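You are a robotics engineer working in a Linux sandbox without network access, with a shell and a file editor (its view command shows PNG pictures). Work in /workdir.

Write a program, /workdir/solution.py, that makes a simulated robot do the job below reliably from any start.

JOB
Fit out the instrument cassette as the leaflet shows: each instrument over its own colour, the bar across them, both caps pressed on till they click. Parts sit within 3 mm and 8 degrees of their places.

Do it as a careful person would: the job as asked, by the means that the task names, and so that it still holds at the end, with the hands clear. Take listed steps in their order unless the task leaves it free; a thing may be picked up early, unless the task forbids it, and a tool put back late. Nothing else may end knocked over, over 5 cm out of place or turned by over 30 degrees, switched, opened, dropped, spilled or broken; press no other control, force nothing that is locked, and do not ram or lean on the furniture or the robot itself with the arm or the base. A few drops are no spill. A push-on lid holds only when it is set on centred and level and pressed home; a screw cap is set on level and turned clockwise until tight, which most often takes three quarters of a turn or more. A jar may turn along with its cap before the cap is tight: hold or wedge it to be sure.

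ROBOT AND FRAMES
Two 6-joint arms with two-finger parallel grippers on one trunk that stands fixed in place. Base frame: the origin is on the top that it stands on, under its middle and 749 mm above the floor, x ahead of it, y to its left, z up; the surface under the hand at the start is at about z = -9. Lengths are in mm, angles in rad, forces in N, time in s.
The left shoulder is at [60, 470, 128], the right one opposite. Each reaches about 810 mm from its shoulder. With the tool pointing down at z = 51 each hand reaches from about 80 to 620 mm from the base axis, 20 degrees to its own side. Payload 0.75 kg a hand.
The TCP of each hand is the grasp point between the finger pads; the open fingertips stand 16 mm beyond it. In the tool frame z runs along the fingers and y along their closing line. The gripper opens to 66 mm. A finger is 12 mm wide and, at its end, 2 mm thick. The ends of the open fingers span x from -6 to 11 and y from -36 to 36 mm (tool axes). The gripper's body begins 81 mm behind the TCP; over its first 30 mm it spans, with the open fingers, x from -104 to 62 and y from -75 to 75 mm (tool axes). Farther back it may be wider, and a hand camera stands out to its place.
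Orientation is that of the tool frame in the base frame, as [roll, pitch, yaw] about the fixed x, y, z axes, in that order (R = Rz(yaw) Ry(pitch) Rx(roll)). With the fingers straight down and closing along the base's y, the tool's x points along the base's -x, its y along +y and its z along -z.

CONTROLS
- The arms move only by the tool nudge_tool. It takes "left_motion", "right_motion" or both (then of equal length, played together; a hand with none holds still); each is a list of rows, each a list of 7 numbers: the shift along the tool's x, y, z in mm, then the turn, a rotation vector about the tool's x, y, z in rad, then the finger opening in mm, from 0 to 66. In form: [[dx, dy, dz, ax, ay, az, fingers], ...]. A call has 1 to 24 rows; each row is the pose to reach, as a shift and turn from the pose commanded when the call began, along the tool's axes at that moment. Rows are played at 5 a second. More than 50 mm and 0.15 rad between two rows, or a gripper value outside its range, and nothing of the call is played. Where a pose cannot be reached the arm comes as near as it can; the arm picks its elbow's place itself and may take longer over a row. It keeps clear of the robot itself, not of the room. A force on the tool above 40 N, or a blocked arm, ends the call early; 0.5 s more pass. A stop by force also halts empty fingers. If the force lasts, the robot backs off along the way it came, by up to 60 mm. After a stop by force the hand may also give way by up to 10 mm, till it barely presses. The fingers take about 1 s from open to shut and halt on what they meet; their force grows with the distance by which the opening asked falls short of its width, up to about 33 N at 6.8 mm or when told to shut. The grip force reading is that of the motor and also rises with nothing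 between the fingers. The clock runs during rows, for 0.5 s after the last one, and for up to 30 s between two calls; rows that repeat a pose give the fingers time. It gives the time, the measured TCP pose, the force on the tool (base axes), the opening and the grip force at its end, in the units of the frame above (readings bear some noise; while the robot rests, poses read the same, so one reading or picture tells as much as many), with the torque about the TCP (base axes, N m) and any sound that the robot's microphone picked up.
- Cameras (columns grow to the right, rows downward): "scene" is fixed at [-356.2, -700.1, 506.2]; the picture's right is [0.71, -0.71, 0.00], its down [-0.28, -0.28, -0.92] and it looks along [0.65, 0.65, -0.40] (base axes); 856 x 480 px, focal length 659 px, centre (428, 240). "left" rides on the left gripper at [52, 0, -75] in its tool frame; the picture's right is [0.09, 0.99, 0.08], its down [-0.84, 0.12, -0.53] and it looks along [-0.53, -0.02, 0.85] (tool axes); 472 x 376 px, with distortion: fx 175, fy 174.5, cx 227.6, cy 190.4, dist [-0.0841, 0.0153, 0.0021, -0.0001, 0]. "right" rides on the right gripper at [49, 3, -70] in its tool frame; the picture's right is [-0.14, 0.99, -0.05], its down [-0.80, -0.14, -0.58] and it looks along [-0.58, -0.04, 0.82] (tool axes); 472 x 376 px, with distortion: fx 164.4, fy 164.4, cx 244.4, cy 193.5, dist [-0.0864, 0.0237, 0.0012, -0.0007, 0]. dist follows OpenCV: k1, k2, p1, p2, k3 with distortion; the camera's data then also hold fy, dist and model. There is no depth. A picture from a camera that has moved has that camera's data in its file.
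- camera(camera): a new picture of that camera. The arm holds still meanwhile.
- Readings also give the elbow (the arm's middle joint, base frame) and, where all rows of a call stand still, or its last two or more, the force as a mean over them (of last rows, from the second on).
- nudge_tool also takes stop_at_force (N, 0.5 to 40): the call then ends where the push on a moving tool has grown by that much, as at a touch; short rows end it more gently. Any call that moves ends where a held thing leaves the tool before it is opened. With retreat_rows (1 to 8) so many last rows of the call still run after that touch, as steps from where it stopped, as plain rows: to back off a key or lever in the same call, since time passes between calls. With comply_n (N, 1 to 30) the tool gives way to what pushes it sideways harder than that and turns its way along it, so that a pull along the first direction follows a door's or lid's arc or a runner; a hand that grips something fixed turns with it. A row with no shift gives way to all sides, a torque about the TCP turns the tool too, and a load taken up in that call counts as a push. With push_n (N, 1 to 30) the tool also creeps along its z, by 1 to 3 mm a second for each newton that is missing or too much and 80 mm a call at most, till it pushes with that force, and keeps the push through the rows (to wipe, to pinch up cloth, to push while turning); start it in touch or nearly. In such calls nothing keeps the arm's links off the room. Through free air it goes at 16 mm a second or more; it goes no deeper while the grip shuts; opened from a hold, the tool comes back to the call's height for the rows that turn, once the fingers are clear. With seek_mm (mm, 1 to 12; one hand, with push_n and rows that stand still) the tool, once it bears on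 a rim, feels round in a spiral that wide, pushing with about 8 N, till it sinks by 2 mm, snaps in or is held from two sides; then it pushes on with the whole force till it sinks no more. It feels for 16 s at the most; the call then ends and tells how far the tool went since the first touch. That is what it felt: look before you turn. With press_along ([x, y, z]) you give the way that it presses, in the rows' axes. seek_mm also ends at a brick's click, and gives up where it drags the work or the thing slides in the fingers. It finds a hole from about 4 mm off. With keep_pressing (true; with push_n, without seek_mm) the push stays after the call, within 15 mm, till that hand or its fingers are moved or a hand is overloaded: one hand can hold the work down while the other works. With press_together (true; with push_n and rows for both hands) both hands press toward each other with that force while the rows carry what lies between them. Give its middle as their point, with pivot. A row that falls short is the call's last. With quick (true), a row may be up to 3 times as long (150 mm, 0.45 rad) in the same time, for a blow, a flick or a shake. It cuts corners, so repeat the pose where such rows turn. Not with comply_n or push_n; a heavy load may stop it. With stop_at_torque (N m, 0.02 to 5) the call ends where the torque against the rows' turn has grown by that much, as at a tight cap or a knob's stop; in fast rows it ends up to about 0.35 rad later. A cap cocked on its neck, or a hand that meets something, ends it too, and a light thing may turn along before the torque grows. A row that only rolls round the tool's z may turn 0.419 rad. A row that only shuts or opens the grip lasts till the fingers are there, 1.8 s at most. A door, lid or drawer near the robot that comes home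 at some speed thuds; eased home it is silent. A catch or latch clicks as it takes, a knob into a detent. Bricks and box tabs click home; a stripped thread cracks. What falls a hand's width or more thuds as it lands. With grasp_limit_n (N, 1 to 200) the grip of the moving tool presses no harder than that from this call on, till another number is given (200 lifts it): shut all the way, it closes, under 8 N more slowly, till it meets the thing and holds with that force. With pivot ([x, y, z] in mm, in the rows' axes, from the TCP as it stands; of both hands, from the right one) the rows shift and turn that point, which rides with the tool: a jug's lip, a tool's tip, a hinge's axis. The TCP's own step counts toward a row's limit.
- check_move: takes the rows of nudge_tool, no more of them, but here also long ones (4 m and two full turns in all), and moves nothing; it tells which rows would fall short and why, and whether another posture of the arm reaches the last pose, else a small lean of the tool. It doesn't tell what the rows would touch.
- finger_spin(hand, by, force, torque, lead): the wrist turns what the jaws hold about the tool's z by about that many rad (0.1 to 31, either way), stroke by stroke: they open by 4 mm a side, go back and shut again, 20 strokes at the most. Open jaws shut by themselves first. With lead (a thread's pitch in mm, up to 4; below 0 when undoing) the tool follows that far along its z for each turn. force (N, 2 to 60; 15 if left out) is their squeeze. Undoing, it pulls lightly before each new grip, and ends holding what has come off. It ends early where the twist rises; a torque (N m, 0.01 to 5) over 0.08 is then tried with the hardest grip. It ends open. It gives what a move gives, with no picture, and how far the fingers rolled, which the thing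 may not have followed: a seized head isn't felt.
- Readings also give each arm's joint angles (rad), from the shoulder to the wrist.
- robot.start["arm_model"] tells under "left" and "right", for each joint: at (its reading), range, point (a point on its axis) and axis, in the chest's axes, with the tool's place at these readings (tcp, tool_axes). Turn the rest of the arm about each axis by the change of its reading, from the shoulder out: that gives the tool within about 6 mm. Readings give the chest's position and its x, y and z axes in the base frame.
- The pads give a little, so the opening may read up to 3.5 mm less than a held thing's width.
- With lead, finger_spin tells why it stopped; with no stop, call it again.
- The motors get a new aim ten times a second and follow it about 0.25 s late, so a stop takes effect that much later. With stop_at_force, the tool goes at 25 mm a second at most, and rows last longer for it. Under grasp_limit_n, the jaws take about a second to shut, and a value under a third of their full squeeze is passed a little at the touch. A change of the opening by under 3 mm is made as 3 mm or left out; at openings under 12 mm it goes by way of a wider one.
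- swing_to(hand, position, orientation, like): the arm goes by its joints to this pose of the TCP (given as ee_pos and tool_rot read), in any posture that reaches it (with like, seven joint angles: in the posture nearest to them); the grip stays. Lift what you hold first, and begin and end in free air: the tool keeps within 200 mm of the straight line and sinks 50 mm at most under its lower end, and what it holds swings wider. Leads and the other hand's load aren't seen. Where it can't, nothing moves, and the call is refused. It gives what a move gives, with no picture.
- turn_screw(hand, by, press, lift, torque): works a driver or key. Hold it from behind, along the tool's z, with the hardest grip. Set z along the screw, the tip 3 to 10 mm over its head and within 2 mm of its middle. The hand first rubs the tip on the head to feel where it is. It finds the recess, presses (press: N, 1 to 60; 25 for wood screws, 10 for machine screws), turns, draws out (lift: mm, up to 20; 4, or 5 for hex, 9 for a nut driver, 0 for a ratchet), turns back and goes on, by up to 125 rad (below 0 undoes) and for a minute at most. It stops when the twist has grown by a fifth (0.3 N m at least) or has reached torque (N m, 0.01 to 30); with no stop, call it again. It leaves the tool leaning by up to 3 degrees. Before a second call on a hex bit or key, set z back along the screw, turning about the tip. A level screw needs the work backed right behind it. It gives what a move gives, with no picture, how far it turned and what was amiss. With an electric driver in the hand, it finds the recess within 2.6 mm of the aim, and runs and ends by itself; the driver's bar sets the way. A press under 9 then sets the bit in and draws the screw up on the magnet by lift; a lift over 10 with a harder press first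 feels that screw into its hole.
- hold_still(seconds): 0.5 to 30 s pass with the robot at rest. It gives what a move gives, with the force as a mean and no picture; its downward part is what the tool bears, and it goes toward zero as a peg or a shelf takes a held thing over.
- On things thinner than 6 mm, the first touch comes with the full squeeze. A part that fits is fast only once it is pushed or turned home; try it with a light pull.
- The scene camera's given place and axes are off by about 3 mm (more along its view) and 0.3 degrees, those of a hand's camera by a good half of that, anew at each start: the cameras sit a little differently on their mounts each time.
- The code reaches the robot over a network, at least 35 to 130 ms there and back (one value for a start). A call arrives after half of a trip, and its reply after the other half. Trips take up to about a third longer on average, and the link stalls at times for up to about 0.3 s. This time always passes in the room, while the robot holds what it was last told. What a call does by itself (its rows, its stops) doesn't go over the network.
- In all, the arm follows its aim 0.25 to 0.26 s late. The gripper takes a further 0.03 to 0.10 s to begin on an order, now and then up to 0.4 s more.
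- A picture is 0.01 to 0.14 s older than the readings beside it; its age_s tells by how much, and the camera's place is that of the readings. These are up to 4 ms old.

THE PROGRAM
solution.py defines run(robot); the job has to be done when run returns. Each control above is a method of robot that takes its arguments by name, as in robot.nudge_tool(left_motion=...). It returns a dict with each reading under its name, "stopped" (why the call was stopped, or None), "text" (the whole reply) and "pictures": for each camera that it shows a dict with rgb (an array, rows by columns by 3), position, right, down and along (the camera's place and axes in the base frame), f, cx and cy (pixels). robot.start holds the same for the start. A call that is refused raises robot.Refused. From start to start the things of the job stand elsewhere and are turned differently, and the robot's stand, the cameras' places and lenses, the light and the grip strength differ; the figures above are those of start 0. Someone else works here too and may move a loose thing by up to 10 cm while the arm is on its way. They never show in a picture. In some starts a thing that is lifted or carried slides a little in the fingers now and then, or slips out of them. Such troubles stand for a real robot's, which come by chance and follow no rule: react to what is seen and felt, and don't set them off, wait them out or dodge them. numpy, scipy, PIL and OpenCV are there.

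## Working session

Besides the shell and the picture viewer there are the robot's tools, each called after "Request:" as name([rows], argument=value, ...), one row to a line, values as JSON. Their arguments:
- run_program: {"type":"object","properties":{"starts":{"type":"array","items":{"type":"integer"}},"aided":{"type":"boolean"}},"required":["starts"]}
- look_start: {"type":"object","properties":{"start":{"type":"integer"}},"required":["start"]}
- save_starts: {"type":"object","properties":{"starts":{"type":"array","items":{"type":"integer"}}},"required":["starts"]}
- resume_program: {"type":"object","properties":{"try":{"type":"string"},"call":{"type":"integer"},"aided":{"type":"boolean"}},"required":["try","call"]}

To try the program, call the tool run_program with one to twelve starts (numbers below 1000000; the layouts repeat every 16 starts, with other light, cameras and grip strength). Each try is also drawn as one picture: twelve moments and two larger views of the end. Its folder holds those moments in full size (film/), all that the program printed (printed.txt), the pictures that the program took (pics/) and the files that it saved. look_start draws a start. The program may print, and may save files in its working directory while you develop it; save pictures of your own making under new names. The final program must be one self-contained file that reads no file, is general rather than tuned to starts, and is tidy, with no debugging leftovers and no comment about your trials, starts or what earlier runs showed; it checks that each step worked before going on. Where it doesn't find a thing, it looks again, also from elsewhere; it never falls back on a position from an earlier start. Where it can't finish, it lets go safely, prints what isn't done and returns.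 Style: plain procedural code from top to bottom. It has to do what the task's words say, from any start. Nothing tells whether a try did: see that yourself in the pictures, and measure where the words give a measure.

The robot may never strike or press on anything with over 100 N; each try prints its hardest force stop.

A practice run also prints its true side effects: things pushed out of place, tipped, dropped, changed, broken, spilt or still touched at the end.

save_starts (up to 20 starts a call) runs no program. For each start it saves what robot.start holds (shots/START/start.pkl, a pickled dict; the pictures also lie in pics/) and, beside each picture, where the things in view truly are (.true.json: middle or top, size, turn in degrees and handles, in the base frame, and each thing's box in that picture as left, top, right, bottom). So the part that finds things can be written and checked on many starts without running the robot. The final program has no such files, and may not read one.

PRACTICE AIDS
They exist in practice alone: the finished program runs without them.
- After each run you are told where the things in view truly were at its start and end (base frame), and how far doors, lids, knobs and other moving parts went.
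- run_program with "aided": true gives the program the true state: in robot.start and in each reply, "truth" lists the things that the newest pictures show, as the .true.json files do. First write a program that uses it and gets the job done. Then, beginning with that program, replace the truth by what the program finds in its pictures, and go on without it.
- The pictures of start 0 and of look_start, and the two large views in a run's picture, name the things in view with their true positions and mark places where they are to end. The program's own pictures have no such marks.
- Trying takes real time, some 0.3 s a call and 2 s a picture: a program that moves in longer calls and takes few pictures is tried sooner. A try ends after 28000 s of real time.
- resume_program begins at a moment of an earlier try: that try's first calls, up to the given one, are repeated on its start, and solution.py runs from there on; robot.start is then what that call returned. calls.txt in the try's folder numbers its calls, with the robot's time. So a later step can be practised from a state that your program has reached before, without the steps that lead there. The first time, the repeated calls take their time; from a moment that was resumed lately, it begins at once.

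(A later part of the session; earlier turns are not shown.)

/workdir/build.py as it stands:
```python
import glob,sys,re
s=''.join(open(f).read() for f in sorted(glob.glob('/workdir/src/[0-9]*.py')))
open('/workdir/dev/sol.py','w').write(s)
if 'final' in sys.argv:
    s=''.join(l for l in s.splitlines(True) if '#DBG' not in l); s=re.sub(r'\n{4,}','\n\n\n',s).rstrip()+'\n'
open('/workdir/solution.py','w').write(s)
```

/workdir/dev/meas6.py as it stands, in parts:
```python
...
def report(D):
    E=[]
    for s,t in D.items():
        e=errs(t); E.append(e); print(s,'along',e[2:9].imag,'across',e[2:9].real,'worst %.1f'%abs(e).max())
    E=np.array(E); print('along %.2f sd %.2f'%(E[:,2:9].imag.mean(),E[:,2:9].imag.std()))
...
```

```bash
cd /workdir && python3 build.py && python3 build.py final && python3 dev/lint.py; awk 'length>120' solution.py | head; grep -c DBG solution.py; md5sum solution.py; cp solution.py dev/solution_056_final.py; rm -rf dev/src_056; cp -r src dev/src_056; sed -n '/^def find_holes/,/^def hole_kinds/p;/^def locate_cassette/,/^def fit_errors/p' solution.py
```

```text
unused top ['run']
no doc []
1881 lines 94604 chars
0
17f4f0c8ef6587b64cfbf67263cc4b35  solution.py
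def find_holes(picture, view):
    """Small dark round spots, as points on the cassette's floor seen from view in its frame."""
    reach = np.arange(-170, 170, 0.5)
    xs, ys = view[0, 3] + 60 * view[0, 2] + reach, view[1, 3] + 60 * view[1, 2] + reach
    pixels = project(picture, apply(inverse(view), np.dstack(np.meshgrid(xs, ys, 0))))
    flat = sample(np.log(picture["rgb"].mean(2, dtype=np.float32) + 8), pixels)
    spots = cv2.GaussianBlur(flat, (0, 0), 3.6) - cv2.GaussianBlur(flat, (0, 0), 1.8)
    peaks = (spots == cv2.dilate(spots, np.ones((7, 7)))) & (spots > 0.015) & (sample(picture["free"], pixels) > 0.5)
    j, i = np.add(np.nonzero(peaks[1:-1, 1:-1]), 1)
    xx = spots[j, i + 1] + spots[j, i - 1] - 2 * spots[j, i] - 1e-9
    yy = spots[j + 1, i] + spots[j - 1, i] - 2 * spots[j, i] - 1e-9
    xy = (spots[j + 1, i + 1] + spots[j - 1, i - 1] - spots[j + 1, i - 1] - spots[j - 1, i + 1]) / 4
    holes = np.c_[xs[i] - (spots[j, i + 1] - spots[j, i - 1]) / (4 * xx),
                  ys[j] - (spots[j + 1, i] - spots[j - 1, i]) / (4 * yy)]
    return holes[xx * yy - xy ** 2 > 0.22 * (xx + yy) ** 2]


def in_rows(holes):
    """Those spots that form an even row with two neighbours, as holes do and the picture's grain does not."""
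    tree = cKDTree(holes)
    nearest = tree.query(holes, 5)[1]
    middle, rank = np.nonzero(tree.query(2 * holes[:, None] - holes[nearest[:, 1:]])[0] < 0.6)
    return holes[np.union1d(middle, nearest[middle, rank + 1])]


def hole_kinds(cells):
def locate_cassette(picture, rough=False):
    """The camera's pose in the cassette's frame, from the grid of holes in its floor, or None.

    Unless rough, the camera's height and tilt are trusted and few holes suffice.
    """
    pitch, first = HOLE_PITCH * WORLD["scale"], FIRST_HOLE * WORLD["scale"]
    view = inverse(WORLD["cassette"]) @ picture["view"]
    holes = find_holes(picture, view)
    holes = holes[np.all(abs(holes) < (np.inf if rough else 8 - first), axis=1)]
    regular = in_rows(holes) if len(holes) >= 20 else []
    if len(regular) < 6:
        return None
    holes = regular if rough else holes
    sight = apply(inverse(view), np.c_[holes, np.zeros(len(holes))])
    sight /= sight[:, 2:]
    crowd = cKDTree(regular).query_ball_point(regular, 15, return_length=True)
    seed = regular[np.argmax(np.minimum(crowd, 12) - length(regular - view[:2, 3]) / 40)]
    distance = length(holes - seed)

    # Turn, size and phase of the grid around the seed.
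    radius = 20 if rough else 70
    near = (regular - seed)[length(regular - seed) < radius] @ (1, 1j)
    zooms = np.arange(0.8, 1.25, 0.02) if rough else [1]
    tries = np.outer(zooms, np.exp(1j * np.arange(-0.75, 0.75, 0.4 / radius))).ravel()
    turned = np.outer(tries, near)
    waves = np.exp(2j * np.pi * np.dstack([turned.real, turned.imag]) / pitch).mean(1)
    best = abs(waves).sum(1).argmax()
    onto = first + pitch * np.round((seed - first) / pitch) - pitch * np.angle(waves[best]) / (2 * np.pi)
    view = pose((*-seed, 0)) @ view
    view[:3, 3] *= abs(tries[best])
    view = pose((*onto, 0), (0, 0, np.angle(tries[best]))) @ view

    # Fit the pose to ever more holes, then count off which holes they are.
    spread = [9, 9, 30, 0.1, 0.1, 0.1] if rough else [3, 3, 0.3, 0.001, 0.001, 0.03]
    for limit in (20, 30, 45, 70, 110, 400, None) if rough else (70, 400, None):
        down = sight @ view[:3, :3].T
        cells = (view[:2, 3] - down[:, :2] * view[2, 3] / down[:, 2:] - first) / pitch
        on_grid = length(cells - cells.round()) < (0.2 if limit else 0.1)
        cells = cells.round()
        if limit:
            on_grid &= distance < limit
        else:
            shift = count_off(picture, view, cells[on_grid])
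            if shift is None:
                return None
            view, cells = pose((*shift * pitch, 0)) @ view, cells + shift
            on_grid &= hole_kinds(cells) > 0
        if on_grid.sum() < (6 if limit else 80 if rough else 20):
            return None
        grid = np.c_[first + pitch * cells[on_grid], np.zeros(on_grid.sum())] - view[:3, 3]

        def misfit(x):
            seen = apply(inverse(pose(x[:3], x[3:])), grid) @ view[:3, :3]
            return (seen[:, :2] / seen[:, 2:] - sight[on_grid, :2]).ravel() * picture["f"] / 0.1

        x = solve(misfit, spread, rounds=2 if limit else 4)
        view = pose(view[:3, 3] + x[:3], x[3:]) @ pose(-view[:3, 3]) @ view
    return view


def fit_errors(pictures):
```

Request:
run_program(starts=[162,163,164,165,166,167,168,170,171,172,174,175])

```text
start 162: the program ran to its end; ended at 746 s after 583 calls; force stops 0; side effects: none; picture: runs/056_start162/film.png
truly, at the start (base frame, mm): instrument comb middle [148.0, 90.0, 3.0], turned -80.0 degrees; instrument comb middle [503.0, -174.0, 3.0], turned -137.0 degrees; red mirror middle [265.0, 448.0, 11.0], turned -117.0 degrees; orange probe middle [335.0, 586.0, 11.0], turned -117.0 degrees; yellow explorer middle [230.0, 379.0, 11.0], turned 63.0 degrees; green scaler middle [300.0, 517.0, 11.0], turned -116.0 degrees; blue plugger middle [317.0, 552.0, 11.0], turned -117.0 degrees; purple burnisher middle [282.0, 483.0, 11.0], turned -117.0 degrees; black excavator middle [247.0, 414.0, 11.0], turned -117.0 degrees; bur holder middle [341.0, -72.0, 12.0], turned 3.0 degrees; pellet dispenser middle [339.0, -149.0, 9.0], turned 19.0 degrees; hold-down bar middle [285.0, -215.0, -2.0], turned -3.0 degrees; model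 premolar middle [398.0, -472.0, 24.0], turned -84.0 degrees; model incisor middle [346.0, -478.0, 25.0], turned -84.0 degrees; model incisor middle [451.0, -466.0, 25.0], turned -84.0 degrees; model molar middle [392.0, -416.0, 23.0], turned -84.0 degrees
truly, at the end (base frame, mm): instrument comb middle [337.0, 142.0, 6.0], turned 96.0 degrees; instrument comb middle [275.0, 135.0, 6.0], turned -84.0 degrees; red mirror middle [299.0, 213.0, 11.0], turned -84.0 degrees; orange probe middle [301.0, 187.0, 11.0], turned -84.0 degrees; yellow explorer middle [303.0, 163.0, 11.0], turned -84.0 degrees; green scaler middle [306.0, 139.0, 11.0], turned -84.0 degrees; blue plugger middle [309.0, 114.0, 11.0], turned -84.0 degrees; purple burnisher middle [311.0, 89.0, 11.0], turned -84.0 degrees; black excavator middle [314.0, 63.0, 11.0], turned -84.0 degrees; dappen pot middle [374.0, 9.0, 12.0], turned 161.0 degrees; bur holder middle [321.0, 2.0, 16.0], turned 96.0 degrees; pellet dispenser middle [268.0, -3.0, 12.0], turned -173.0 degrees; hold-down bar middle [306.0, 137.0, 23.0], turned -84.0 degrees; bar cap middle [317.0, 39.0, 37.0], turned -83.0 degrees; bar cap middle [295.0, 237.0, 37.0], turned -83.0 degrees; model molar middle [340.0, -421.0, 23.0], turned -84.0 degrees
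Trying again: the bur holder has moved
The cassette is fitted out.

start 163: the program ran to its end; ended at 696 s after 554 calls; force stops 0; side effects: none; picture: runs/056_start163/film.png
truly, at the start (base frame, mm): instrument comb middle [351.0, -366.0, 9.0], turned -177.0 degrees; instrument comb middle [175.0, -315.0, 9.0], turned 2.0 degrees; red mirror middle [318.0, 378.0, 17.0], turned -112.0 degrees; orange probe middle [350.0, 540.0, 18.0], turned -109.0 degrees; yellow explorer middle [270.0, 309.0, 18.0], turned 71.0 degrees; green scaler middle [309.0, 424.0, 18.0], turned -109.0 degrees; blue plugger middle [336.0, 502.0, 18.0], turned -109.0 degrees; purple burnisher middle [322.0, 464.0, 18.0], turned -109.0 degrees; black excavator middle [282.0, 347.0, 18.0], turned -109.0 degrees; dappen pot middle [176.0, -133.0, 15.0], turned 163.0 degrees; bur holder middle [165.0, -204.0, 19.0], turned 17.0 degrees; pellet dispenser middle [393.0, -183.0, 15.0], turned 41.0 degrees; hold-down bar middle [390.0, -278.0, 4.0], turned -11.0 degrees; bar cap middle [497.0, 35.0, 6.0], turned -37.0 degrees; bar cap middle [225.0, 218.0, 6.0], turned -88.0 degrees; instrument cassette middle [358.0, 60.0, 22.0], turned -92.0 degrees
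truly, at the end (base frame, mm): instrument comb middle [392.0, 86.0, 13.0], turned 88.0 degrees; instrument comb middle [326.0, 88.0, 13.0], turned -92.0 degrees; red mirror middle [362.0, 165.0, 18.0], turned -92.0 degrees; orange probe middle [360.0, 139.0, 18.0], turned -92.0 degrees; yellow explorer middle [360.0, 112.0, 18.0], turned -92.0 degrees; green scaler middle [358.0, 87.0, 18.0], turned -92.0 degrees; blue plugger middle [357.0, 61.0, 18.0], turned -92.0 degrees; purple burnisher middle [356.0, 34.0, 18.0], turned -92.0 degrees; black excavator middle [356.0, 8.0, 18.0], turned -92.0 degrees; dappen pot middle [411.0, -57.0, 19.0], turned -37.0 degrees; bur holder middle [354.0, -55.0, 23.0], turned -92.0 degrees; pellet dispenser middle [299.0, -54.0, 19.0], turned -1.0 degrees; hold-down bar middle [358.0, 87.0, 30.0], turned -92.0 degrees; bar cap middle [356.0, -18.0, 45.0], turned -94.0 degrees; bar cap middle [362.0, 192.0, 45.0], turned 112.0 degrees; instrument rest middle [309.0, 424.0, 11.0], turned -109.0 degrees
The cassette is fitted out.

start 164: the program ran to its end; ended at 734 s after 582 calls; force stops 0; side effects: none; picture: runs/056_start164/film.png
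truly, at the start (base frame, mm): instrument comb middle [472.0, 12.0, 9.0], turned 89.0 degrees; instrument comb middle [133.0, -9.0, 9.0], turned 93.0 degrees; red mirror middle [278.0, 406.0, 18.0], turned -109.0 degrees; orange probe middle [252.0, 329.0, 18.0], turned -109.0 degrees; yellow explorer middle [239.0, 290.0, 18.0], turned 71.0 degrees; green scaler middle [292.0, 444.0, 18.0], turned -109.0 degrees; blue plugger middle [319.0, 520.0, 18.0], turned -109.0 degrees; purple burnisher middle [266.0, 366.0, 18.0], turned -109.0 degrees; black excavator middle [305.0, 482.0, 18.0], turned -109.0 degrees; dappen pot middle [297.0, -167.0, 15.0], turned 92.0 degrees; bur holder middle [524.0, -360.0, 19.0], turned 105.0 degrees; pellet dispenser middle [353.0, -372.0, 15.0], turned -91.0 degrees; hold-down bar middle [362.0, -236.0, 5.0], turned 29.0 degrees; bar cap middle [521.0, 540.0, 6.0], turned 24.0 degrees; bar cap middle [402.0, 309.0, 6.0], turned 106.0 degrees; instrument cassette middle [350.0, 64.0, 22.0], turned -89.0 degrees
truly, at the end (base frame, mm): instrument comb middle [318.0, 89.0, 13.0], turned -89.0 degrees; instrument comb middle [384.0, 90.0, 13.0], turned 91.0 degrees; red mirror middle [350.0, 168.0, 18.0], turned -89.0 degrees; orange probe middle [350.0, 141.0, 18.0], turned -89.0 degrees; yellow explorer middle [350.0, 116.0, 18.0], turned -89.0 degrees; green scaler middle [351.0, 89.0, 18.0], turned -89.0 degrees; blue plugger middle [351.0, 63.0, 18.0], turned -89.0 degrees; purple burnisher middle [351.0, 37.0, 18.0], turned -89.0 degrees; black excavator middle [352.0, 11.0, 18.0], turned -90.0 degrees; dappen pot middle [409.0, -51.0, 19.0], turned -34.0 degrees; bur holder middle [352.0, -52.0, 23.0], turned -89.0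 degrees; pellet dispenser middle [296.0, -54.0, 19.0], turned 91.0 degrees; hold-down bar middle [350.0, 90.0, 30.0], turned 91.0 degrees; bar cap middle [352.0, -15.0, 44.0], turned -132.0 degrees; bar cap middle [349.0, 194.0, 44.0], turned -1.0 degrees; model molar middle [329.0, -472.0, 30.0], turned -89.0 degrees
The cassette is fitted out.

start 165: the program ran to its end; ended at 683 s after 559 calls; force stops 0; side effects: none; picture: runs/056_start165/film.png
truly, at the start (base frame, mm): instrument comb middle [299.0, -118.0, 2.0], turned -8.0 degrees; instrument comb middle [144.0, -6.0, 2.0], turned 83.0 degrees; red mirror middle [458.0, 403.0, 11.0], turned -113.0 degrees; orange probe middle [504.0, 511.0, 11.0], turned -113.0 degrees; yellow explorer middle [415.0, 295.0, 11.0], turned 67.0 degrees; green scaler middle [489.0, 475.0, 11.0], turned -113.0 degrees; blue plugger middle [474.0, 440.0, 11.0], turned -113.0 degrees; purple burnisher middle [445.0, 367.0, 11.0], turned -113.0 degrees; black excavator middle [429.0, 331.0, 11.0], turned -113.0 degrees; dappen pot middle [604.0, -153.0, 8.0], turned 92.0 degrees; bur holder middle [112.0, -262.0, 12.0], turned 121.0 degrees; pellet dispenser middle [281.0, -292.0, 8.0], turned -63.0 degrees; hold-down bar middle [319.0, -206.0, -2.0], turned -22.0 degrees; bar cap middle [264.0, 286.0, 0.0], turned -76.0 degrees; bar cap middle [156.0, 349.0, 0.0], turned -77.0 degrees; instrument cassette middle [369.0, 91.0, 15.0], turned -91.0 degrees
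truly, at the end (base frame, mm): instrument comb middle [402.0, 115.0, 6.0], turned -92.0 degrees; instrument comb middle [339.0, 117.0, 6.0], turned -92.0 degrees; red mirror middle [373.0, 191.0, 11.0], turned -91.0 degrees; orange probe middle [371.0, 166.0, 11.0], turned -91.0 degrees; yellow explorer middle [370.0, 141.0, 11.0], turned -91.0 degrees; green scaler middle [370.0, 117.0, 11.0], turned -92.0 degrees; blue plugger middle [369.0, 90.0, 11.0], turned -91.0 degrees; purple burnisher middle [369.0, 66.0, 11.0], turned -91.0 degrees; black excavator middle [369.0, 40.0, 11.0], turned -91.0 degrees; dappen pot middle [421.0, -21.0, 12.0], turned 131.0 degrees; bur holder middle [367.0, -19.0, 16.0], turned -91.0 degrees; pellet dispenser middle [313.0, -19.0, 12.0], turned -92.0 degrees; hold-down bar middle [370.0, 116.0, 23.0], turned -91.0 degrees; bar cap middle [373.0, 217.0, 37.0], turned 124.0 degrees; bar cap middle [368.0, 16.0, 37.0], turned 71.0 degrees; model molar middle [340.0, -421.0, 23.0], turned -95.0 degrees
The cassette is fitted out.

start 166: the program ran to its end; ended at 690 s after 549 calls; force stops 0; side effects: none; picture: runs/056_start166/film.png
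truly, at the start (base frame, mm): instrument comb middle [507.0, -302.0, 9.0], turned 148.0 degrees; instrument comb middle [188.0, -258.0, 9.0], turned -28.0 degrees; red mirror middle [356.0, 332.0, 17.0], turned -98.0 degrees; orange probe middle [372.0, 449.0, 17.0], turned -98.0 degrees; yellow explorer middle [344.0, 255.0, 17.0], turned 82.0 degrees; green scaler middle [367.0, 409.0, 17.0], turned 82.0 degrees; blue plugger middle [377.0, 487.0, 17.0], turned -98.0 degrees; purple burnisher middle [361.0, 371.0, 17.0], turned -98.0 degrees; black excavator middle [350.0, 294.0, 17.0], turned -98.0 degrees; dappen pot middle [140.0, -66.0, 15.0], turned 102.0 degrees; bur holder middle [158.0, 10.0, 18.0], turned -82.0 degrees; pellet dispenser middle [403.0, -168.0, 15.0], turned -82.0 degrees; hold-down bar middle [390.0, -217.0, 5.0], turned 13.0 degrees; bar cap middle [488.0, 446.0, 6.0], turned 149.0 degrees; bar cap middle [455.0, 262.0, 6.0], turned 103.0 degrees; instrument cassette middle [348.0, 72.0, 21.0], turned -92.0 degrees
truly, at the end (base frame, mm): instrument comb middle [318.0, 99.0, 12.0], turned -92.0 degrees; instrument comb middle [382.0, 97.0, 12.0], turned -91.0 degrees; red mirror middle [352.0, 173.0, 17.0], turned -92.0 degrees; orange probe middle [351.0, 147.0, 17.0], turned -92.0 degrees; yellow explorer middle [351.0, 123.0, 17.0], turned -92.0 degrees; green scaler middle [350.0, 97.0, 17.0], turned -92.0 degrees; blue plugger middle [349.0, 73.0, 17.0], turned -92.0 degrees; purple burnisher middle [349.0, 48.0, 17.0], turned -92.0 degrees; black excavator middle [348.0, 22.0, 17.0], turned -92.0 degrees; dappen pot middle [400.0, -39.0, 18.0], turned -3.0 degrees; bur holder middle [346.0, -38.0, 22.0], turned 88.0 degrees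; pellet dispenser middle [292.0, -37.0, 18.0], turned -92.0 degrees; hold-down bar middle [350.0, 99.0, 29.0], turned 89.0 degrees; bar cap middle [352.0, 199.0, 43.0], turned 139.0 degrees; bar cap middle [347.0, -2.0, 43.0], turned 89.0 degrees; model molar middle [309.0, -466.0, 27.0], turned -92.0 degrees
The cassette is fitted out.

start 167: the program ran to its end; ended at 736 s after 562 calls; force stops 0; side effects: none; picture: runs/056_start167/film.png
truly, at the start (base frame, mm): instrument comb middle [339.0, -92.0, 9.0], turned 3.0 degrees; instrument comb middle [413.0, -164.0, 9.0], turned 2.0 degrees; red mirror middle [261.0, 366.0, 18.0], turned -92.0 degrees; orange probe middle [267.0, 531.0, 18.0], turned -92.0 degrees; yellow explorer middle [263.0, 448.0, 18.0], turned 88.0 degrees; green scaler middle [257.0, 282.0, 18.0], turned 88.0 degrees; blue plugger middle [265.0, 490.0, 18.0], turned -92.0 degrees; purple burnisher middle [258.0, 324.0, 18.0], turned -92.0 degrees; black excavator middle [262.0, 407.0, 18.0], turned -92.0 degrees; dappen pot middle [496.0, -95.0, 15.0], turned -9.0 degrees; bur holder middle [440.0, -265.0, 19.0], turned 157.0 degrees; pellet dispenser middle [231.0, 20.0, 15.0], turned -48.0 degrees; hold-down bar middle [289.0, -197.0, 4.0], turned 1.0 degrees; bar cap middle [428.0, 589.0, 6.0], turned 76.0 degrees; bar cap middle [497.0, 158.0, 6.0], turned 57.0 degrees; instrument cassette middle [379.0, 99.0, 22.0], turned -89.0 degrees
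truly, at the end (base frame, mm): instrument comb middle [415.0, 127.0, 13.0], turned 91.0 degrees; instrument comb middle [348.0, 126.0, 13.0], turned -89.0 degrees; red mirror middle [379.0, 206.0, 18.0], turned -89.0 degrees; orange probe middle [380.0, 179.0, 18.0], turned -89.0 degrees; yellow explorer middle [381.0, 153.0, 18.0], turned -89.0 degrees; green scaler middle [381.0, 126.0, 18.0], turned -89.0 degrees; blue plugger middle [381.0, 100.0, 18.0], turned -89.0 degrees; purple burnisher middle [382.0, 73.0, 18.0], turned -89.0 degrees; black excavator middle [383.0, 46.0, 18.0], turned -89.0 degrees; dappen pot middle [441.0, -17.0, 19.0], turned -8.0 degrees; bur holder middle [385.0, -18.0, 23.0], turned -88.0 degrees; pellet dispenser middle [326.0, -20.0, 19.0], turned 91.0 degrees; hold-down bar middle [381.0, 127.0, 31.0], turned 91.0 degrees; bar cap middle [378.0, 233.0, 45.0], turned -88.0 degrees; bar cap middle [383.0, 20.0, 45.0], turned -24.0 degrees; model molar middle [377.0, -441.0, 29.0], turned -57.0 degrees
The cassette is fitted out.

start 168: the program ran to its end; ended at 831 s after 643 calls; force stops 0; side effects: none; picture: runs/056_start168/film.png
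truly, at the start (base frame, mm): instrument comb middle [182.0, -7.0, 2.0], turned -82.0 degrees; instrument comb middle [130.0, -276.0, 2.0], turned -93.0 degrees; red mirror middle [376.0, 466.0, 11.0], turned 87.0 degrees; orange probe middle [367.0, 267.0, 11.0], turned 87.0 degrees; yellow explorer middle [374.0, 426.0, 11.0], turned -93.0 degrees; green scaler middle [371.0, 346.0, 11.0], turned 87.0 degrees; blue plugger middle [369.0, 307.0, 11.0], turned 87.0 degrees; purple burnisher middle [372.0, 386.0, 11.0], turned 87.0 degrees; black excavator middle [364.0, 228.0, 11.0], turned -93.0 degrees; dappen pot middle [472.0, -255.0, 8.0], turned -150.0 degrees; bur holder middle [460.0, -400.0, 12.0], turned -119.0 degrees; pellet dispenser middle [264.0, -264.0, 8.0], turned 66.0 degrees; hold-down bar middle [355.0, -206.0, -2.0], turned -4.0 degrees; bar cap middle [238.0, 168.0, 0.0], turned 29.0 degrees; bar cap middle [597.0, 368.0, 0.0], turned 17.0 degrees; instrument cassette middle [350.0, 38.0, 15.0], turned -90.0 degrees
truly, at the end (base frame, mm): instrument comb middle [384.0, 62.0, 6.0], turned 90.0 degrees; instrument comb middle [320.0, 62.0, 6.0], turned -90.0 degrees; red mirror middle [353.0, 138.0, 11.0], turned -90.0 degrees; orange probe middle [352.0, 112.0, 11.0], turned -90.0 degrees; yellow explorer middle [352.0, 87.0, 11.0], turned -90.0 degrees; green scaler middle [352.0, 62.0, 11.0], turned -90.0 degrees; blue plugger middle [351.0, 36.0, 11.0], turned -90.0 degrees; purple burnisher middle [352.0, 11.0, 11.0], turned -90.0 degrees; black excavator middle [352.0, -15.0, 11.0], turned -90.0 degrees; dappen pot middle [406.0, -76.0, 12.0], turned 32.0 degrees; bur holder middle [351.0, -76.0, 16.0], turned 90.0 degrees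; pellet dispenser middle [297.0, -76.0, 12.0], turned -90.0 degrees; hold-down bar middle [351.0, 62.0, 23.0], turned -90.0 degrees; bar cap middle [352.0, 164.0, 37.0], turned -72.0 degrees; bar cap middle [351.0, -40.0, 37.0], turned -2.0 degrees; model premolar middle [300.0, -465.0, 25.0], turned -107.0 degrees
Trying again: the comb has moved
The cassette is fitted out.

start 170: the program ran to its end; ended at 775 s after 584 calls; force stops 0; side effects: none; picture: runs/056_start170/film.png
truly, at the start (base frame, mm): instrument comb middle [158.0, 33.0, 5.0], turned -100.0 degrees; instrument comb middle [428.0, -380.0, 5.0], turned -89.0 degrees; red mirror middle [272.0, 324.0, 14.0], turned -118.0 degrees; orange probe middle [253.0, 289.0, 14.0], turned -118.0 degrees; yellow explorer middle [234.0, 253.0, 14.0], turned 62.0 degrees; green scaler middle [347.0, 466.0, 14.0], turned -118.0 degrees; blue plugger middle [310.0, 396.0, 14.0], turned -118.0 degrees; purple burnisher middle [329.0, 431.0, 14.0], turned -118.0 degrees; black excavator middle [291.0, 360.0, 14.0], turned -118.0 degrees; dappen pot middle [505.0, -292.0, 12.0], turned -149.0 degrees; bur holder middle [43.0, -128.0, 15.0], turned 42.0 degrees; pellet dispenser middle [224.0, -365.0, 12.0], turned 105.0 degrees; hold-down bar middle [206.0, -238.0, 1.0], turned -3.0 degrees; bar cap middle [201.0, 502.0, 3.0], turned 55.0 degrees; bar cap middle [394.0, 248.0, 3.0], turned -178.0 degrees; instrument cassette middle [354.0, 31.0, 19.0], turned -94.0 degrees
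truly, at the end (base frame, mm): instrument comb middle [389.0, 54.0, 9.0], turned 86.0 degrees; instrument comb middle [324.0, 58.0, 9.0], turned -94.0 degrees; red mirror middle [362.0, 133.0, 14.0], turned -93.0 degrees; orange probe middle [360.0, 107.0, 14.0], turned -94.0 degrees; yellow explorer middle [359.0, 82.0, 14.0], turned -94.0 degrees; green scaler middle [357.0, 56.0, 14.0], turned -94.0 degrees; blue plugger middle [355.0, 30.0, 14.0], turned -94.0 degrees; purple burnisher middle [353.0, 4.0, 14.0], turned -94.0 degrees; black excavator middle [352.0, -21.0, 14.0], turned -93.0 degrees; dappen pot middle [404.0, -87.0, 15.0], turned -122.0 degrees; bur holder middle [347.0, -83.0, 19.0], turned -93.0 degrees; pellet dispenser middle [292.0, -81.0, 15.0], turned 86.0 degrees; hold-down bar middle [356.0, 57.0, 27.0], turned -93.0 degrees; bar cap middle [350.0, -47.0, 41.0], turned 175.0 degrees; bar cap middle [363.0, 160.0, 41.0], turned -16.0 degrees; instrument rest middle [290.0, 359.0, 7.0], turned -118.0 degrees
Trying again: the dispenser has moved
The cassette is fitted out.

start 171: the program ran to its end; ended at 805 s after 582 calls; force stops 0; side effects: none; picture: runs/056_start171/film.png
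truly, at the start (base frame, mm): instrument comb middle [295.0, -126.0, 2.0], turned -25.0 degrees; instrument comb middle [374.0, -303.0, 2.0], turned 30.0 degrees; red mirror middle [355.0, 403.0, 11.0], turned -51.0 degrees; orange probe middle [251.0, 529.0, 11.0], turned -51.0 degrees; yellow explorer middle [406.0, 339.0, 11.0], turned -51.0 degrees; green scaler middle [380.0, 370.0, 11.0], turned -51.0 degrees; blue plugger middle [277.0, 498.0, 11.0], turned -51.0 degrees; purple burnisher middle [303.0, 467.0, 11.0], turned -51.0 degrees; black excavator middle [329.0, 434.0, 11.0], turned -51.0 degrees; dappen pot middle [203.0, 109.0, 8.0], turned -57.0 degrees; bur holder middle [622.0, -221.0, 12.0], turned -26.0 degrees; hold-down bar middle [296.0, -191.0, -2.0], turned -7.0 degrees; bar cap middle [567.0, 286.0, 0.0], turned -1.0 degrees; bar cap middle [554.0, 511.0, 0.0], turned 177.0 degrees; model molar middle [387.0, -467.0, 19.0], turned -92.0 degrees; model molar middle [436.0, -469.0, 19.0], turned -92.0 degrees
truly, at the end (base frame, mm): instrument comb middle [418.0, 96.0, 6.0], turned -92.0 degrees; instrument comb middle [351.0, 98.0, 6.0], turned -92.0 degrees; red mirror middle [388.0, 176.0, 11.0], turned -92.0 degrees; orange probe middle [386.0, 149.0, 11.0], turned -92.0 degrees; yellow explorer middle [385.0, 124.0, 11.0], turned -92.0 degrees; green scaler middle [383.0, 97.0, 11.0], turned -92.0 degrees; blue plugger middle [382.0, 71.0, 11.0], turned -92.0 degrees; purple burnisher middle [383.0, 45.0, 11.0], turned -92.0 degrees; black excavator middle [380.0, 18.0, 11.0], turned -92.0 degrees; dappen pot middle [436.0, -48.0, 12.0], turned -66.0 degrees; bur holder middle [380.0, -47.0, 16.0], turned -92.0 degrees; pellet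 dispenser middle [323.0, -44.0, 12.0], turned 178.0 degrees; hold-down bar middle [384.0, 97.0, 24.0], turned -92.0 degrees; bar cap middle [381.0, -8.0, 38.0], turned -20.0 degrees; bar cap middle [388.0, 203.0, 38.0], turned 134.0 degrees; model molar middle [339.0, -465.0, 19.0], turned -92.0 degrees
The cassette is fitted out.

start 172: the program ran to its end; ended at 762 s after 575 calls; force stops 0; side effects: none; picture: runs/056_start172/film.png
truly, at the start (base frame, mm): instrument comb middle [424.0, -69.0, 8.0], turned 81.0 degrees; instrument comb middle [205.0, -122.0, 8.0], turned 3.0 degrees; red mirror middle [282.0, 354.0, 17.0], turned -101.0 degrees; orange probe middle [311.0, 508.0, 17.0], turned -101.0 degrees; yellow explorer middle [289.0, 392.0, 17.0], turned 79.0 degrees; green scaler middle [297.0, 431.0, 17.0], turned 79.0 degrees; blue plugger middle [275.0, 315.0, 17.0], turned 79.0 degrees; purple burnisher middle [304.0, 469.0, 17.0], turned 79.0 degrees; black excavator middle [267.0, 276.0, 17.0], turned 79.0 degrees; dappen pot middle [220.0, -265.0, 14.0], turned -104.0 degrees; bur holder middle [167.0, -259.0, 18.0], turned -53.0 degrees; pellet dispenser middle [85.0, -329.0, 14.0], turned 74.0 degrees; hold-down bar middle [363.0, -239.0, 4.0], turned -26.0 degrees; bar cap middle [429.0, 246.0, 6.0], turned 146.0 degrees; bar cap middle [564.0, 390.0, 6.0], turned 130.0 degrees; instrument cassette middle [308.0, 79.0, 21.0], turned -92.0 degrees
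truly, at the end (base frame, mm): instrument comb middle [278.0, 103.0, 12.0], turned 89.0 degrees; instrument comb middle [342.0, 102.0, 12.0], turned 89.0 degrees; red mirror middle [313.0, 179.0, 17.0], turned -91.0 degrees; orange probe middle [311.0, 153.0, 17.0], turned -91.0 degrees; yellow explorer middle [310.0, 128.0, 17.0], turned -91.0 degrees; green scaler middle [310.0, 102.0, 17.0], turned -91.0 degrees; blue plugger middle [310.0, 77.0, 17.0], turned -91.0 degrees; purple burnisher middle [309.0, 52.0, 17.0], turned -91.0 degrees; black excavator middle [307.0, 27.0, 17.0], turned -91.0 degrees; dappen pot middle [361.0, -36.0, 18.0], turned 14.0 degrees; bur holder middle [306.0, -35.0, 22.0], turned -91.0 degrees; pellet dispenser middle [252.0, -33.0, 18.0], turned -92.0 degrees; hold-down bar middle [310.0, 103.0, 29.0], turned -91.0 degrees; bar cap middle [312.0, 204.0, 42.0], turned -16.0 degrees; bar cap middle [307.0, 2.0, 42.0], turned 88.0 degrees; model premolar middle [262.0, -384.0, 27.0], turned -147.0 degrees
The cassette is fitted out.

start 174: the program ran to its end; ended at 730 s after 580 calls; force stops 0; side effects: none; picture: runs/056_start174/film.png
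truly, at the start (base frame, mm): instrument comb middle [167.0, -26.0, 9.0], turned 107.0 degrees; instrument comb middle [366.0, -92.0, 9.0], turned 24.0 degrees; red mirror middle [395.0, 436.0, 18.0], turned -84.0 degrees; orange probe middle [379.0, 593.0, 18.0], turned -84.0 degrees; yellow explorer middle [401.0, 357.0, 18.0], turned 96.0 degrees; green scaler middle [398.0, 396.0, 18.0], turned -84.0 degrees; blue plugger middle [387.0, 516.0, 18.0], turned -84.0 degrees; purple burnisher middle [383.0, 554.0, 18.0], turned -84.0 degrees; black excavator middle [391.0, 475.0, 18.0], turned -84.0 degrees; dappen pot middle [505.0, -172.0, 15.0], turned 161.0 degrees; bur holder middle [395.0, -305.0, 19.0], turned -176.0 degrees; pellet dispenser middle [513.0, -262.0, 15.0], turned 112.0 degrees; hold-down bar middle [337.0, -237.0, 5.0], turned -17.0 degrees; bar cap middle [508.0, 180.0, 7.0], turned -2.0 degrees; bar cap middle [579.0, 390.0, 7.0], turned -48.0 degrees; instrument cassette middle [392.0, 109.0, 22.0], turned -92.0 degrees
truly, at the end (base frame, mm): instrument comb middle [426.0, 132.0, 13.0], turned -92.0 degrees; instrument comb middle [361.0, 134.0, 13.0], turned 88.0 degrees; red mirror middle [397.0, 209.0, 18.0], turned -91.0 degrees; orange probe middle [395.0, 184.0, 18.0], turned -92.0 degrees; yellow explorer middle [394.0, 159.0, 18.0], turned -92.0 degrees; green scaler middle [394.0, 132.0, 18.0], turned -92.0 degrees; blue plugger middle [392.0, 108.0, 18.0], turned -92.0 degrees; purple burnisher middle [392.0, 82.0, 18.0], turned -92.0 degrees; black excavator middle [392.0, 56.0, 18.0], turned -92.0 degrees; dappen pot middle [444.0, -7.0, 19.0], turned -103.0 degrees; bur holder middle [389.0, -5.0, 23.0], turned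 -92.0 degrees; pellet dispenser middle [334.0, -4.0, 19.0], turned 178.0 degrees; hold-down bar middle [393.0, 132.0, 30.0], turned -92.0 degrees; bar cap middle [391.0, 31.0, 44.0], turned -91.0 degrees; bar cap middle [397.0, 235.0, 44.0], turned 135.0 degrees; model premolar middle [298.0, -426.0, 29.0], turned -92.0 degrees
The cassette is fitted out.

start 175: the program ran to its end; ended at 908 s after 665 calls; force stops 0; side effects: none; picture: runs/056_start175/film.png
truly, at the start (base frame, mm): instrument comb middle [118.0, -96.0, 4.0], turned -3.0 degrees; instrument comb middle [325.0, -134.0, 4.0], turned 3.0 degrees; red mirror middle [270.0, 301.0, 13.0], turned -88.0 degrees; orange probe middle [265.0, 426.0, 13.0], turned -88.0 degrees; yellow explorer middle [262.0, 509.0, 13.0], turned 92.0 degrees; green scaler middle [264.0, 468.0, 13.0], turned 92.0 degrees; blue plugger middle [267.0, 386.0, 13.0], turned -88.0 degrees; purple burnisher middle [268.0, 343.0, 13.0], turned 92.0 degrees; black excavator middle [261.0, 550.0, 13.0], turned -88.0 degrees; dappen pot middle [135.0, 56.0, 11.0], turned 155.0 degrees; bur holder middle [497.0, -224.0, 15.0], turned -153.0 degrees; pellet dispenser middle [549.0, -272.0, 11.0], turned 63.0 degrees; hold-down bar middle [235.0, -211.0, 0.0], turned -6.0 degrees; bar cap middle [375.0, 414.0, 2.0], turned 57.0 degrees; bar cap middle [415.0, 503.0, 2.0], turned -98.0 degrees; model premolar middle [391.0, -487.0, 26.0], turned -84.0 degrees
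truly, at the end (base frame, mm): instrument comb middle [335.0, 132.0, 8.0], turned 96.0 degrees; instrument comb middle [268.0, 126.0, 8.0], turned -84.0 degrees; red mirror middle [293.0, 209.0, 13.0], turned -84.0 degrees; orange probe middle [298.0, 182.0, 13.0], turned -84.0 degrees; yellow explorer middle [300.0, 155.0, 13.0], turned -84.0 degrees; green scaler middle [301.0, 128.0, 13.0], turned -84.0 degrees; blue plugger middle [304.0, 102.0, 13.0], turned -85.0 degrees; purple burnisher middle [307.0, 75.0, 13.0], turned -84.0 degrees; black excavator middle [310.0, 49.0, 13.0], turned -84.0 degrees; dappen pot middle [374.0, -9.0, 15.0], turned 48.0 degrees; bur holder middle [316.0, -14.0, 19.0], turned 96.0 degrees; pellet dispenser middle [259.0, -21.0, 15.0], turned 6.0 degrees; hold-down bar middle [301.0, 130.0, 26.0], turned -84.0 degrees; bar cap middle [312.0, 24.0, 41.0], turned -129.0 degrees; bar cap middle [291.0, 236.0, 41.0], turned -86.0 degrees; model molar middle [331.0, -434.0, 25.0], turned -84.0 degrees
Trying again: the right arm stopped: stopped in row 8 (right hand): the held thing left the tool; the commanded pose is now the measured one
The cassette is fitted out.
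```

```bash
cd /workdir && md5sum solution.py dev/solution_056_final.py && wc -l solution.py && python3 dev/lint.py; cat dev/meas6.py; ls runs | tail -15
```

```text
17f4f0c8ef6587b64cfbf67263cc4b35  solution.py
17f4f0c8ef6587b64cfbf67263cc4b35  dev/solution_056_final.py
1880 solution.py
unused top ['run']
no doc []
1881 lines 94604 chars
from meas2 import *
D3={153:"420 34 357 41 397 113 394 88 391 63 388 37 386 12 383 -13 380 -38 428 -105 373 -98 319 -92 388 38 377 -62 400 139",
157:"377 48 440 38 419 119 416 93 411 69 408 43 405 18 401 -8 397 -33 443 -104 387 -95 333 -88 408 42 423 144 393 -59",
156:"278 105 342 103 313 180 311 154 311 129 310 105 309 79 308 54 308 28 360 -34 306 -33 252 -31 310 105 312 206 307 4",
146:"337 141 275 134 298 212 301 186 305 162 306 137 308 112 312 87 313 62 375 9 320 3 268 -2 305 137 317 39 295 237",
147:"393 85 327 87 362 164 362 137 361 112 359 86 358 60 358 33 358 6 412 -58 356 -57 298 -55 360 85 356 -20 363 191",
159:"336 133 269 126 293 209 297 182 300 155 303 129 304 103 307 75 310 49 374 -10 317 -15 260 -21 302 129 313 23 291 236"}
def report(D):
    E=[]
    for s,t in D.items():
        e=errs(t); E.append(e); print(s,'along',e[2:9].imag,'across',e[2:9].real,'worst %.1f'%abs(e).max())
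    E=np.array(E); print('along %.2f sd %.2f'%(E[:,2:9].imag.mean(),E[:,2:9].imag.std()))
if __name__=='__main__': report(D3)
054_start193
055_start151
055_start158
056_start162
056_start163
056_start164
056_start165
056_start166
056_start167
056_start168
056_start170
056_start171
056_start172
056_start174
056_start175
```

```bash
cd /workdir/dev && cat meas2.py | head -40; cat > meas7.py <<'EOF'
from meas6 import *
D={162:"337 142 275 135 299 213 301 187 303 163 306 139 309 114 311 89 314 63 374 9 321 2 268 -3 306 137 317 39 295 237",
163:"392 86 326 88 362 165 360 139 360 112 358 87 357 61 356 34 356 8 411 -57 354 -55 299 -54 358 87 356 -18 362 192",
164:"318 89 384 90 350 168 350 141 350 116 351 89 351 63 351 37 352 11 409 -51 352 -52 296 -54 350 90 352 -15 349 194",
165:"402 115 339 117 373 191 371 166 370 141 370 117 369 90 369 66 369 40 421 -21 367 -19 313 -19 370 116 373 217 368 16",
166:"318 99 382 97 352 173 351 147 351 123 350 97 349 73 349 48 348 22 400 -39 346 -38 292 -37 350 99 352 199 347 -2",
167:"415 127 348 126 379 206 380 179 381 153 381 126 381 100 382 73 383 46 441 -17 385 -18 326 -20 381 127 378 233 383 20",
168:"384 62 320 62 353 138 352 112 352 87 352 62 351 36 352 11 352 -15 406 -76 351 -76 297 -76 351 62 352 164 351 -40",
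170:"389 54 324 58 362 133 360 107 359 82 357 56 355 30 353 4 352 -21 404 -87 347 -83 292 -81 356 57 350 -47 363 160",
171:"418 96 351 98 388 176 386 149 385 124 383 97 382 71 383 45 380 18 436 -48 380 -47 323 -44 384 97 381 -8 388 203",
172:"278 103 342 102 313 179 311 153 310 128 310 102 310 77 309 52 307 27 361 -36 306 -35 252 -33 310 103 312 204 307 2",
174:"426 132 361 134 397 209 395 184 394 159 394 132 392 108 392 82 392 56 444 -7 389 -5 334 -4 393 132 391 31 397 235",
175:"335 132 268 126 293 209 298 182 300 155 301 128 304 102 307 75 310 49 374 -9 316 -14 259 -21 301 130 312 24 291 236"}
report(D)
EOF
python3 meas7.py; ls ../runs/056_start175
```

```text
import numpy as np, io, contextlib
with contextlib.redirect_stdout(io.StringIO()):
    from meas import D
np.set_printoptions(precision=1,suppress=True,linewidth=170)
D2={129:"343 124 275 117 302 200 305 173 306 146 308 120 311 93 314 68 317 40 381 -19 323 -25 266 -30 309 121 298 227 320 14",
145:"342 124 275 118 301 200 304 173 306 147 309 121 311 94 314 68 316 40 381 -17 324 -23 266 -29 308 122 297 228 319 15",
161:"342 125 275 119 301 202 303 175 305 148 309 122 310 95 315 68 315 41 380 -17 322 -21 265 -28 308 123 297 229 318 16",
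120:"387 57 323 57 355 133 355 107 355 82 355 57 355 31 356 6 355 -20 410 -81 355 -81 300 -81 355 58 354 159 355 -44",
130:"338 140 276 133 299 211 301 185 305 161 307 137 309 112 312 86 315 62 376 9 322 3 269 -3 307 137 318 38 296 236",
119:"415 123 348 121 379 202 380 174 381 148 381 122 382 95 383 68 382 42 443 -22 385 -22 328 -24 382 123 379 229 384 16",
121:"423 35 360 44 402 115 399 89 395 65 392 40 389 14 385 -10 384 -36 426 -104 373 -96 319 -89 391 40 377 -60 404 140",
122:"393 51 328 55 365 130 363 103 362 78 360 52 359 27 357 1 356 -25 407 -91 351 -87 296 -84 360 53 354 -50 367 157",
123:"419 97 353 100 389 177 387 150 387 124 385 98 385 71 384 45 383 19 437 -48 379 -45 323 -43 386 98 381 -7 389 203",
124:"282 104 346 101 318 178 316 152 315 128 314 102 314 77 313 52 310 26 363 -35 309 -34 254 -32 314 104 317 204 310 2",
125:"375 46 439 36 419 117 415 90 411 65 407 40 403 15 399 -11 395 -36 440 -105 384 -96 331 -88 407 42 422 143 390 -60",
126:"426 133 361 136 398 211 395 185 394 160 393 134 391 109 390 84 390 58 443 -5 387 -3 333 -2 393 136 389 33 397 237",
128:"343 46 409 44 378 122 377 96 377 70 376 45 374 19 375 -7 375 -33 428 -96 372 -94 318 -93 376 46 378 149 373 -58",
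131:"327 86 393 84 364 163 361 136 360 111 360 84 360 58 358 32 356 6 412 -59 355 -57 299 -55 360 86 356 -19 363 191",
133:"404 114 340 116 375 191 373 164 373 140 372 115 371 90 369 64 369 40 422 -22 367 -21 315 -19 372 116 374 216 369 15",
177:"341 126 274 119 300 202 303 175 305 149 307 122 310 96 314 70 315 42 380 -16 322 -21 266 -27 307 123 296 230 318 17"}
def errs(t):
    p=np.array(t.split(),float).reshape(-1,2)@(1,1j)
    p[:2]=sorted(p[:2],key=lambda c:-c.real); p[-2:]=sorted(p[-2:],key=lambda c:-c.imag)
    want=np.r_[-26.8+32.9j,-26.8-32.9j,-104.8+26*np.arange(7),114.6+55.9j,114.6,114.6-55.8j,-26.8,-130.8,77.2]
    g=[0,1,9,10,11,12,13,14]
    o,u=np.linalg.lstsq(np.c_[np.ones(8),want[g]],p[g],rcond=None)[0]
    return ((p-o)/u-want)*abs(u)
if __name__=='__main__':
    E=[]
    for s,t in {**D,**D2}.items():
        e=errs(t); E.append(e); print(s,'along',e[2:9].imag,'across',e[2:9].real,'worst %.1f'%abs(e).max())
    E=np.array(E); np.set_printoptions(precision=2)
    print('along mean',E[:,2:9].imag.mean(0),'sd',E[:,2:9].imag.std(0)); print('across mean',E[:,2:9].real.mean(0),'sd',E[:,2:9].real.std(0))
162 along [ 1.3  0.5 -0.2  0.1  0.4 -0.4 -0.3] across [-0.6  0.5 -0.4 -1.1 -0.9 -0.8  0.4] worst 1.5
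163 along [ 1.  -0.3  0.5 -0.8 -1.  -1.2 -0.5] across [ 0.6  0.4  1.2  0.  -0.1  0.7  0.5] worst 1.4
164 along [ 0.6  0.2 -0.1  0.5  0.1 -0.2  0.4] across [ 0.   0.9 -0.2  0.7  0.5  0.4  0.3] worst 0.9
165 along [ 0.8 -0.6 -1.  -0.4 -0.7 -0.1  0.5] across [ 0.4  0.4  0.4 -0.7  1.3  0.2  1.2] worst 1.5
166 along [ 0.3  0.   0.6  0.3 -0.   0.6  0.3] across [0.8 1.7 0.5 1.4 0.3 0.2 1.1] worst 1.7
167 along [-0.2  0.2  0.6  0.1 -0.5 -0.1  0.3] across [ 0.5  0.9  0.3  0.6 -0.1  0.3  0.7] worst 1.0
168 along [ 1.2  0.2  0.3  0.4 -0.6  0.5  0.6] across [0.3 0.9 0.5 0.1 0.7 0.3 0.8] worst 1.2
170 along [ 0.9  0.5  1.1  0.7  0.3 -0.1  0.4] across [0.9 1.1 0.3 0.5 0.7 0.9 0. ] worst 1.3
171 along [ 1.  -0.1 -0.3 -1.4 -1.5  0.3 -1.8] across [ 0.3  0.9 -0.4  0.2 -0.2 -0.6  0.1] worst 1.8
172 along [ 1.3 -0.  -0.4  0.2  0.9  0.5 -0.9] across [-0.4  0.4  0.1  0.8  0.5  0.2 -0. ] worst 1.4
174 along [ 1.1 -0.1 -0.3  0.5 -0.7  0.1  0.9] across [ 0.3 -0.2 -0.6  0.9 -0.5  0.   0.5] worst 1.1
175 along [-0.4  1.8  1.1 -0.7 -0.3 -0.   0.3] across [0.2 0.9 1.3 1.6 1.1 1.5 1. ] worst 2.0
along 0.11 sd 0.67
calls.txt
film
film.png
pics
printed.txt
solution.py
```

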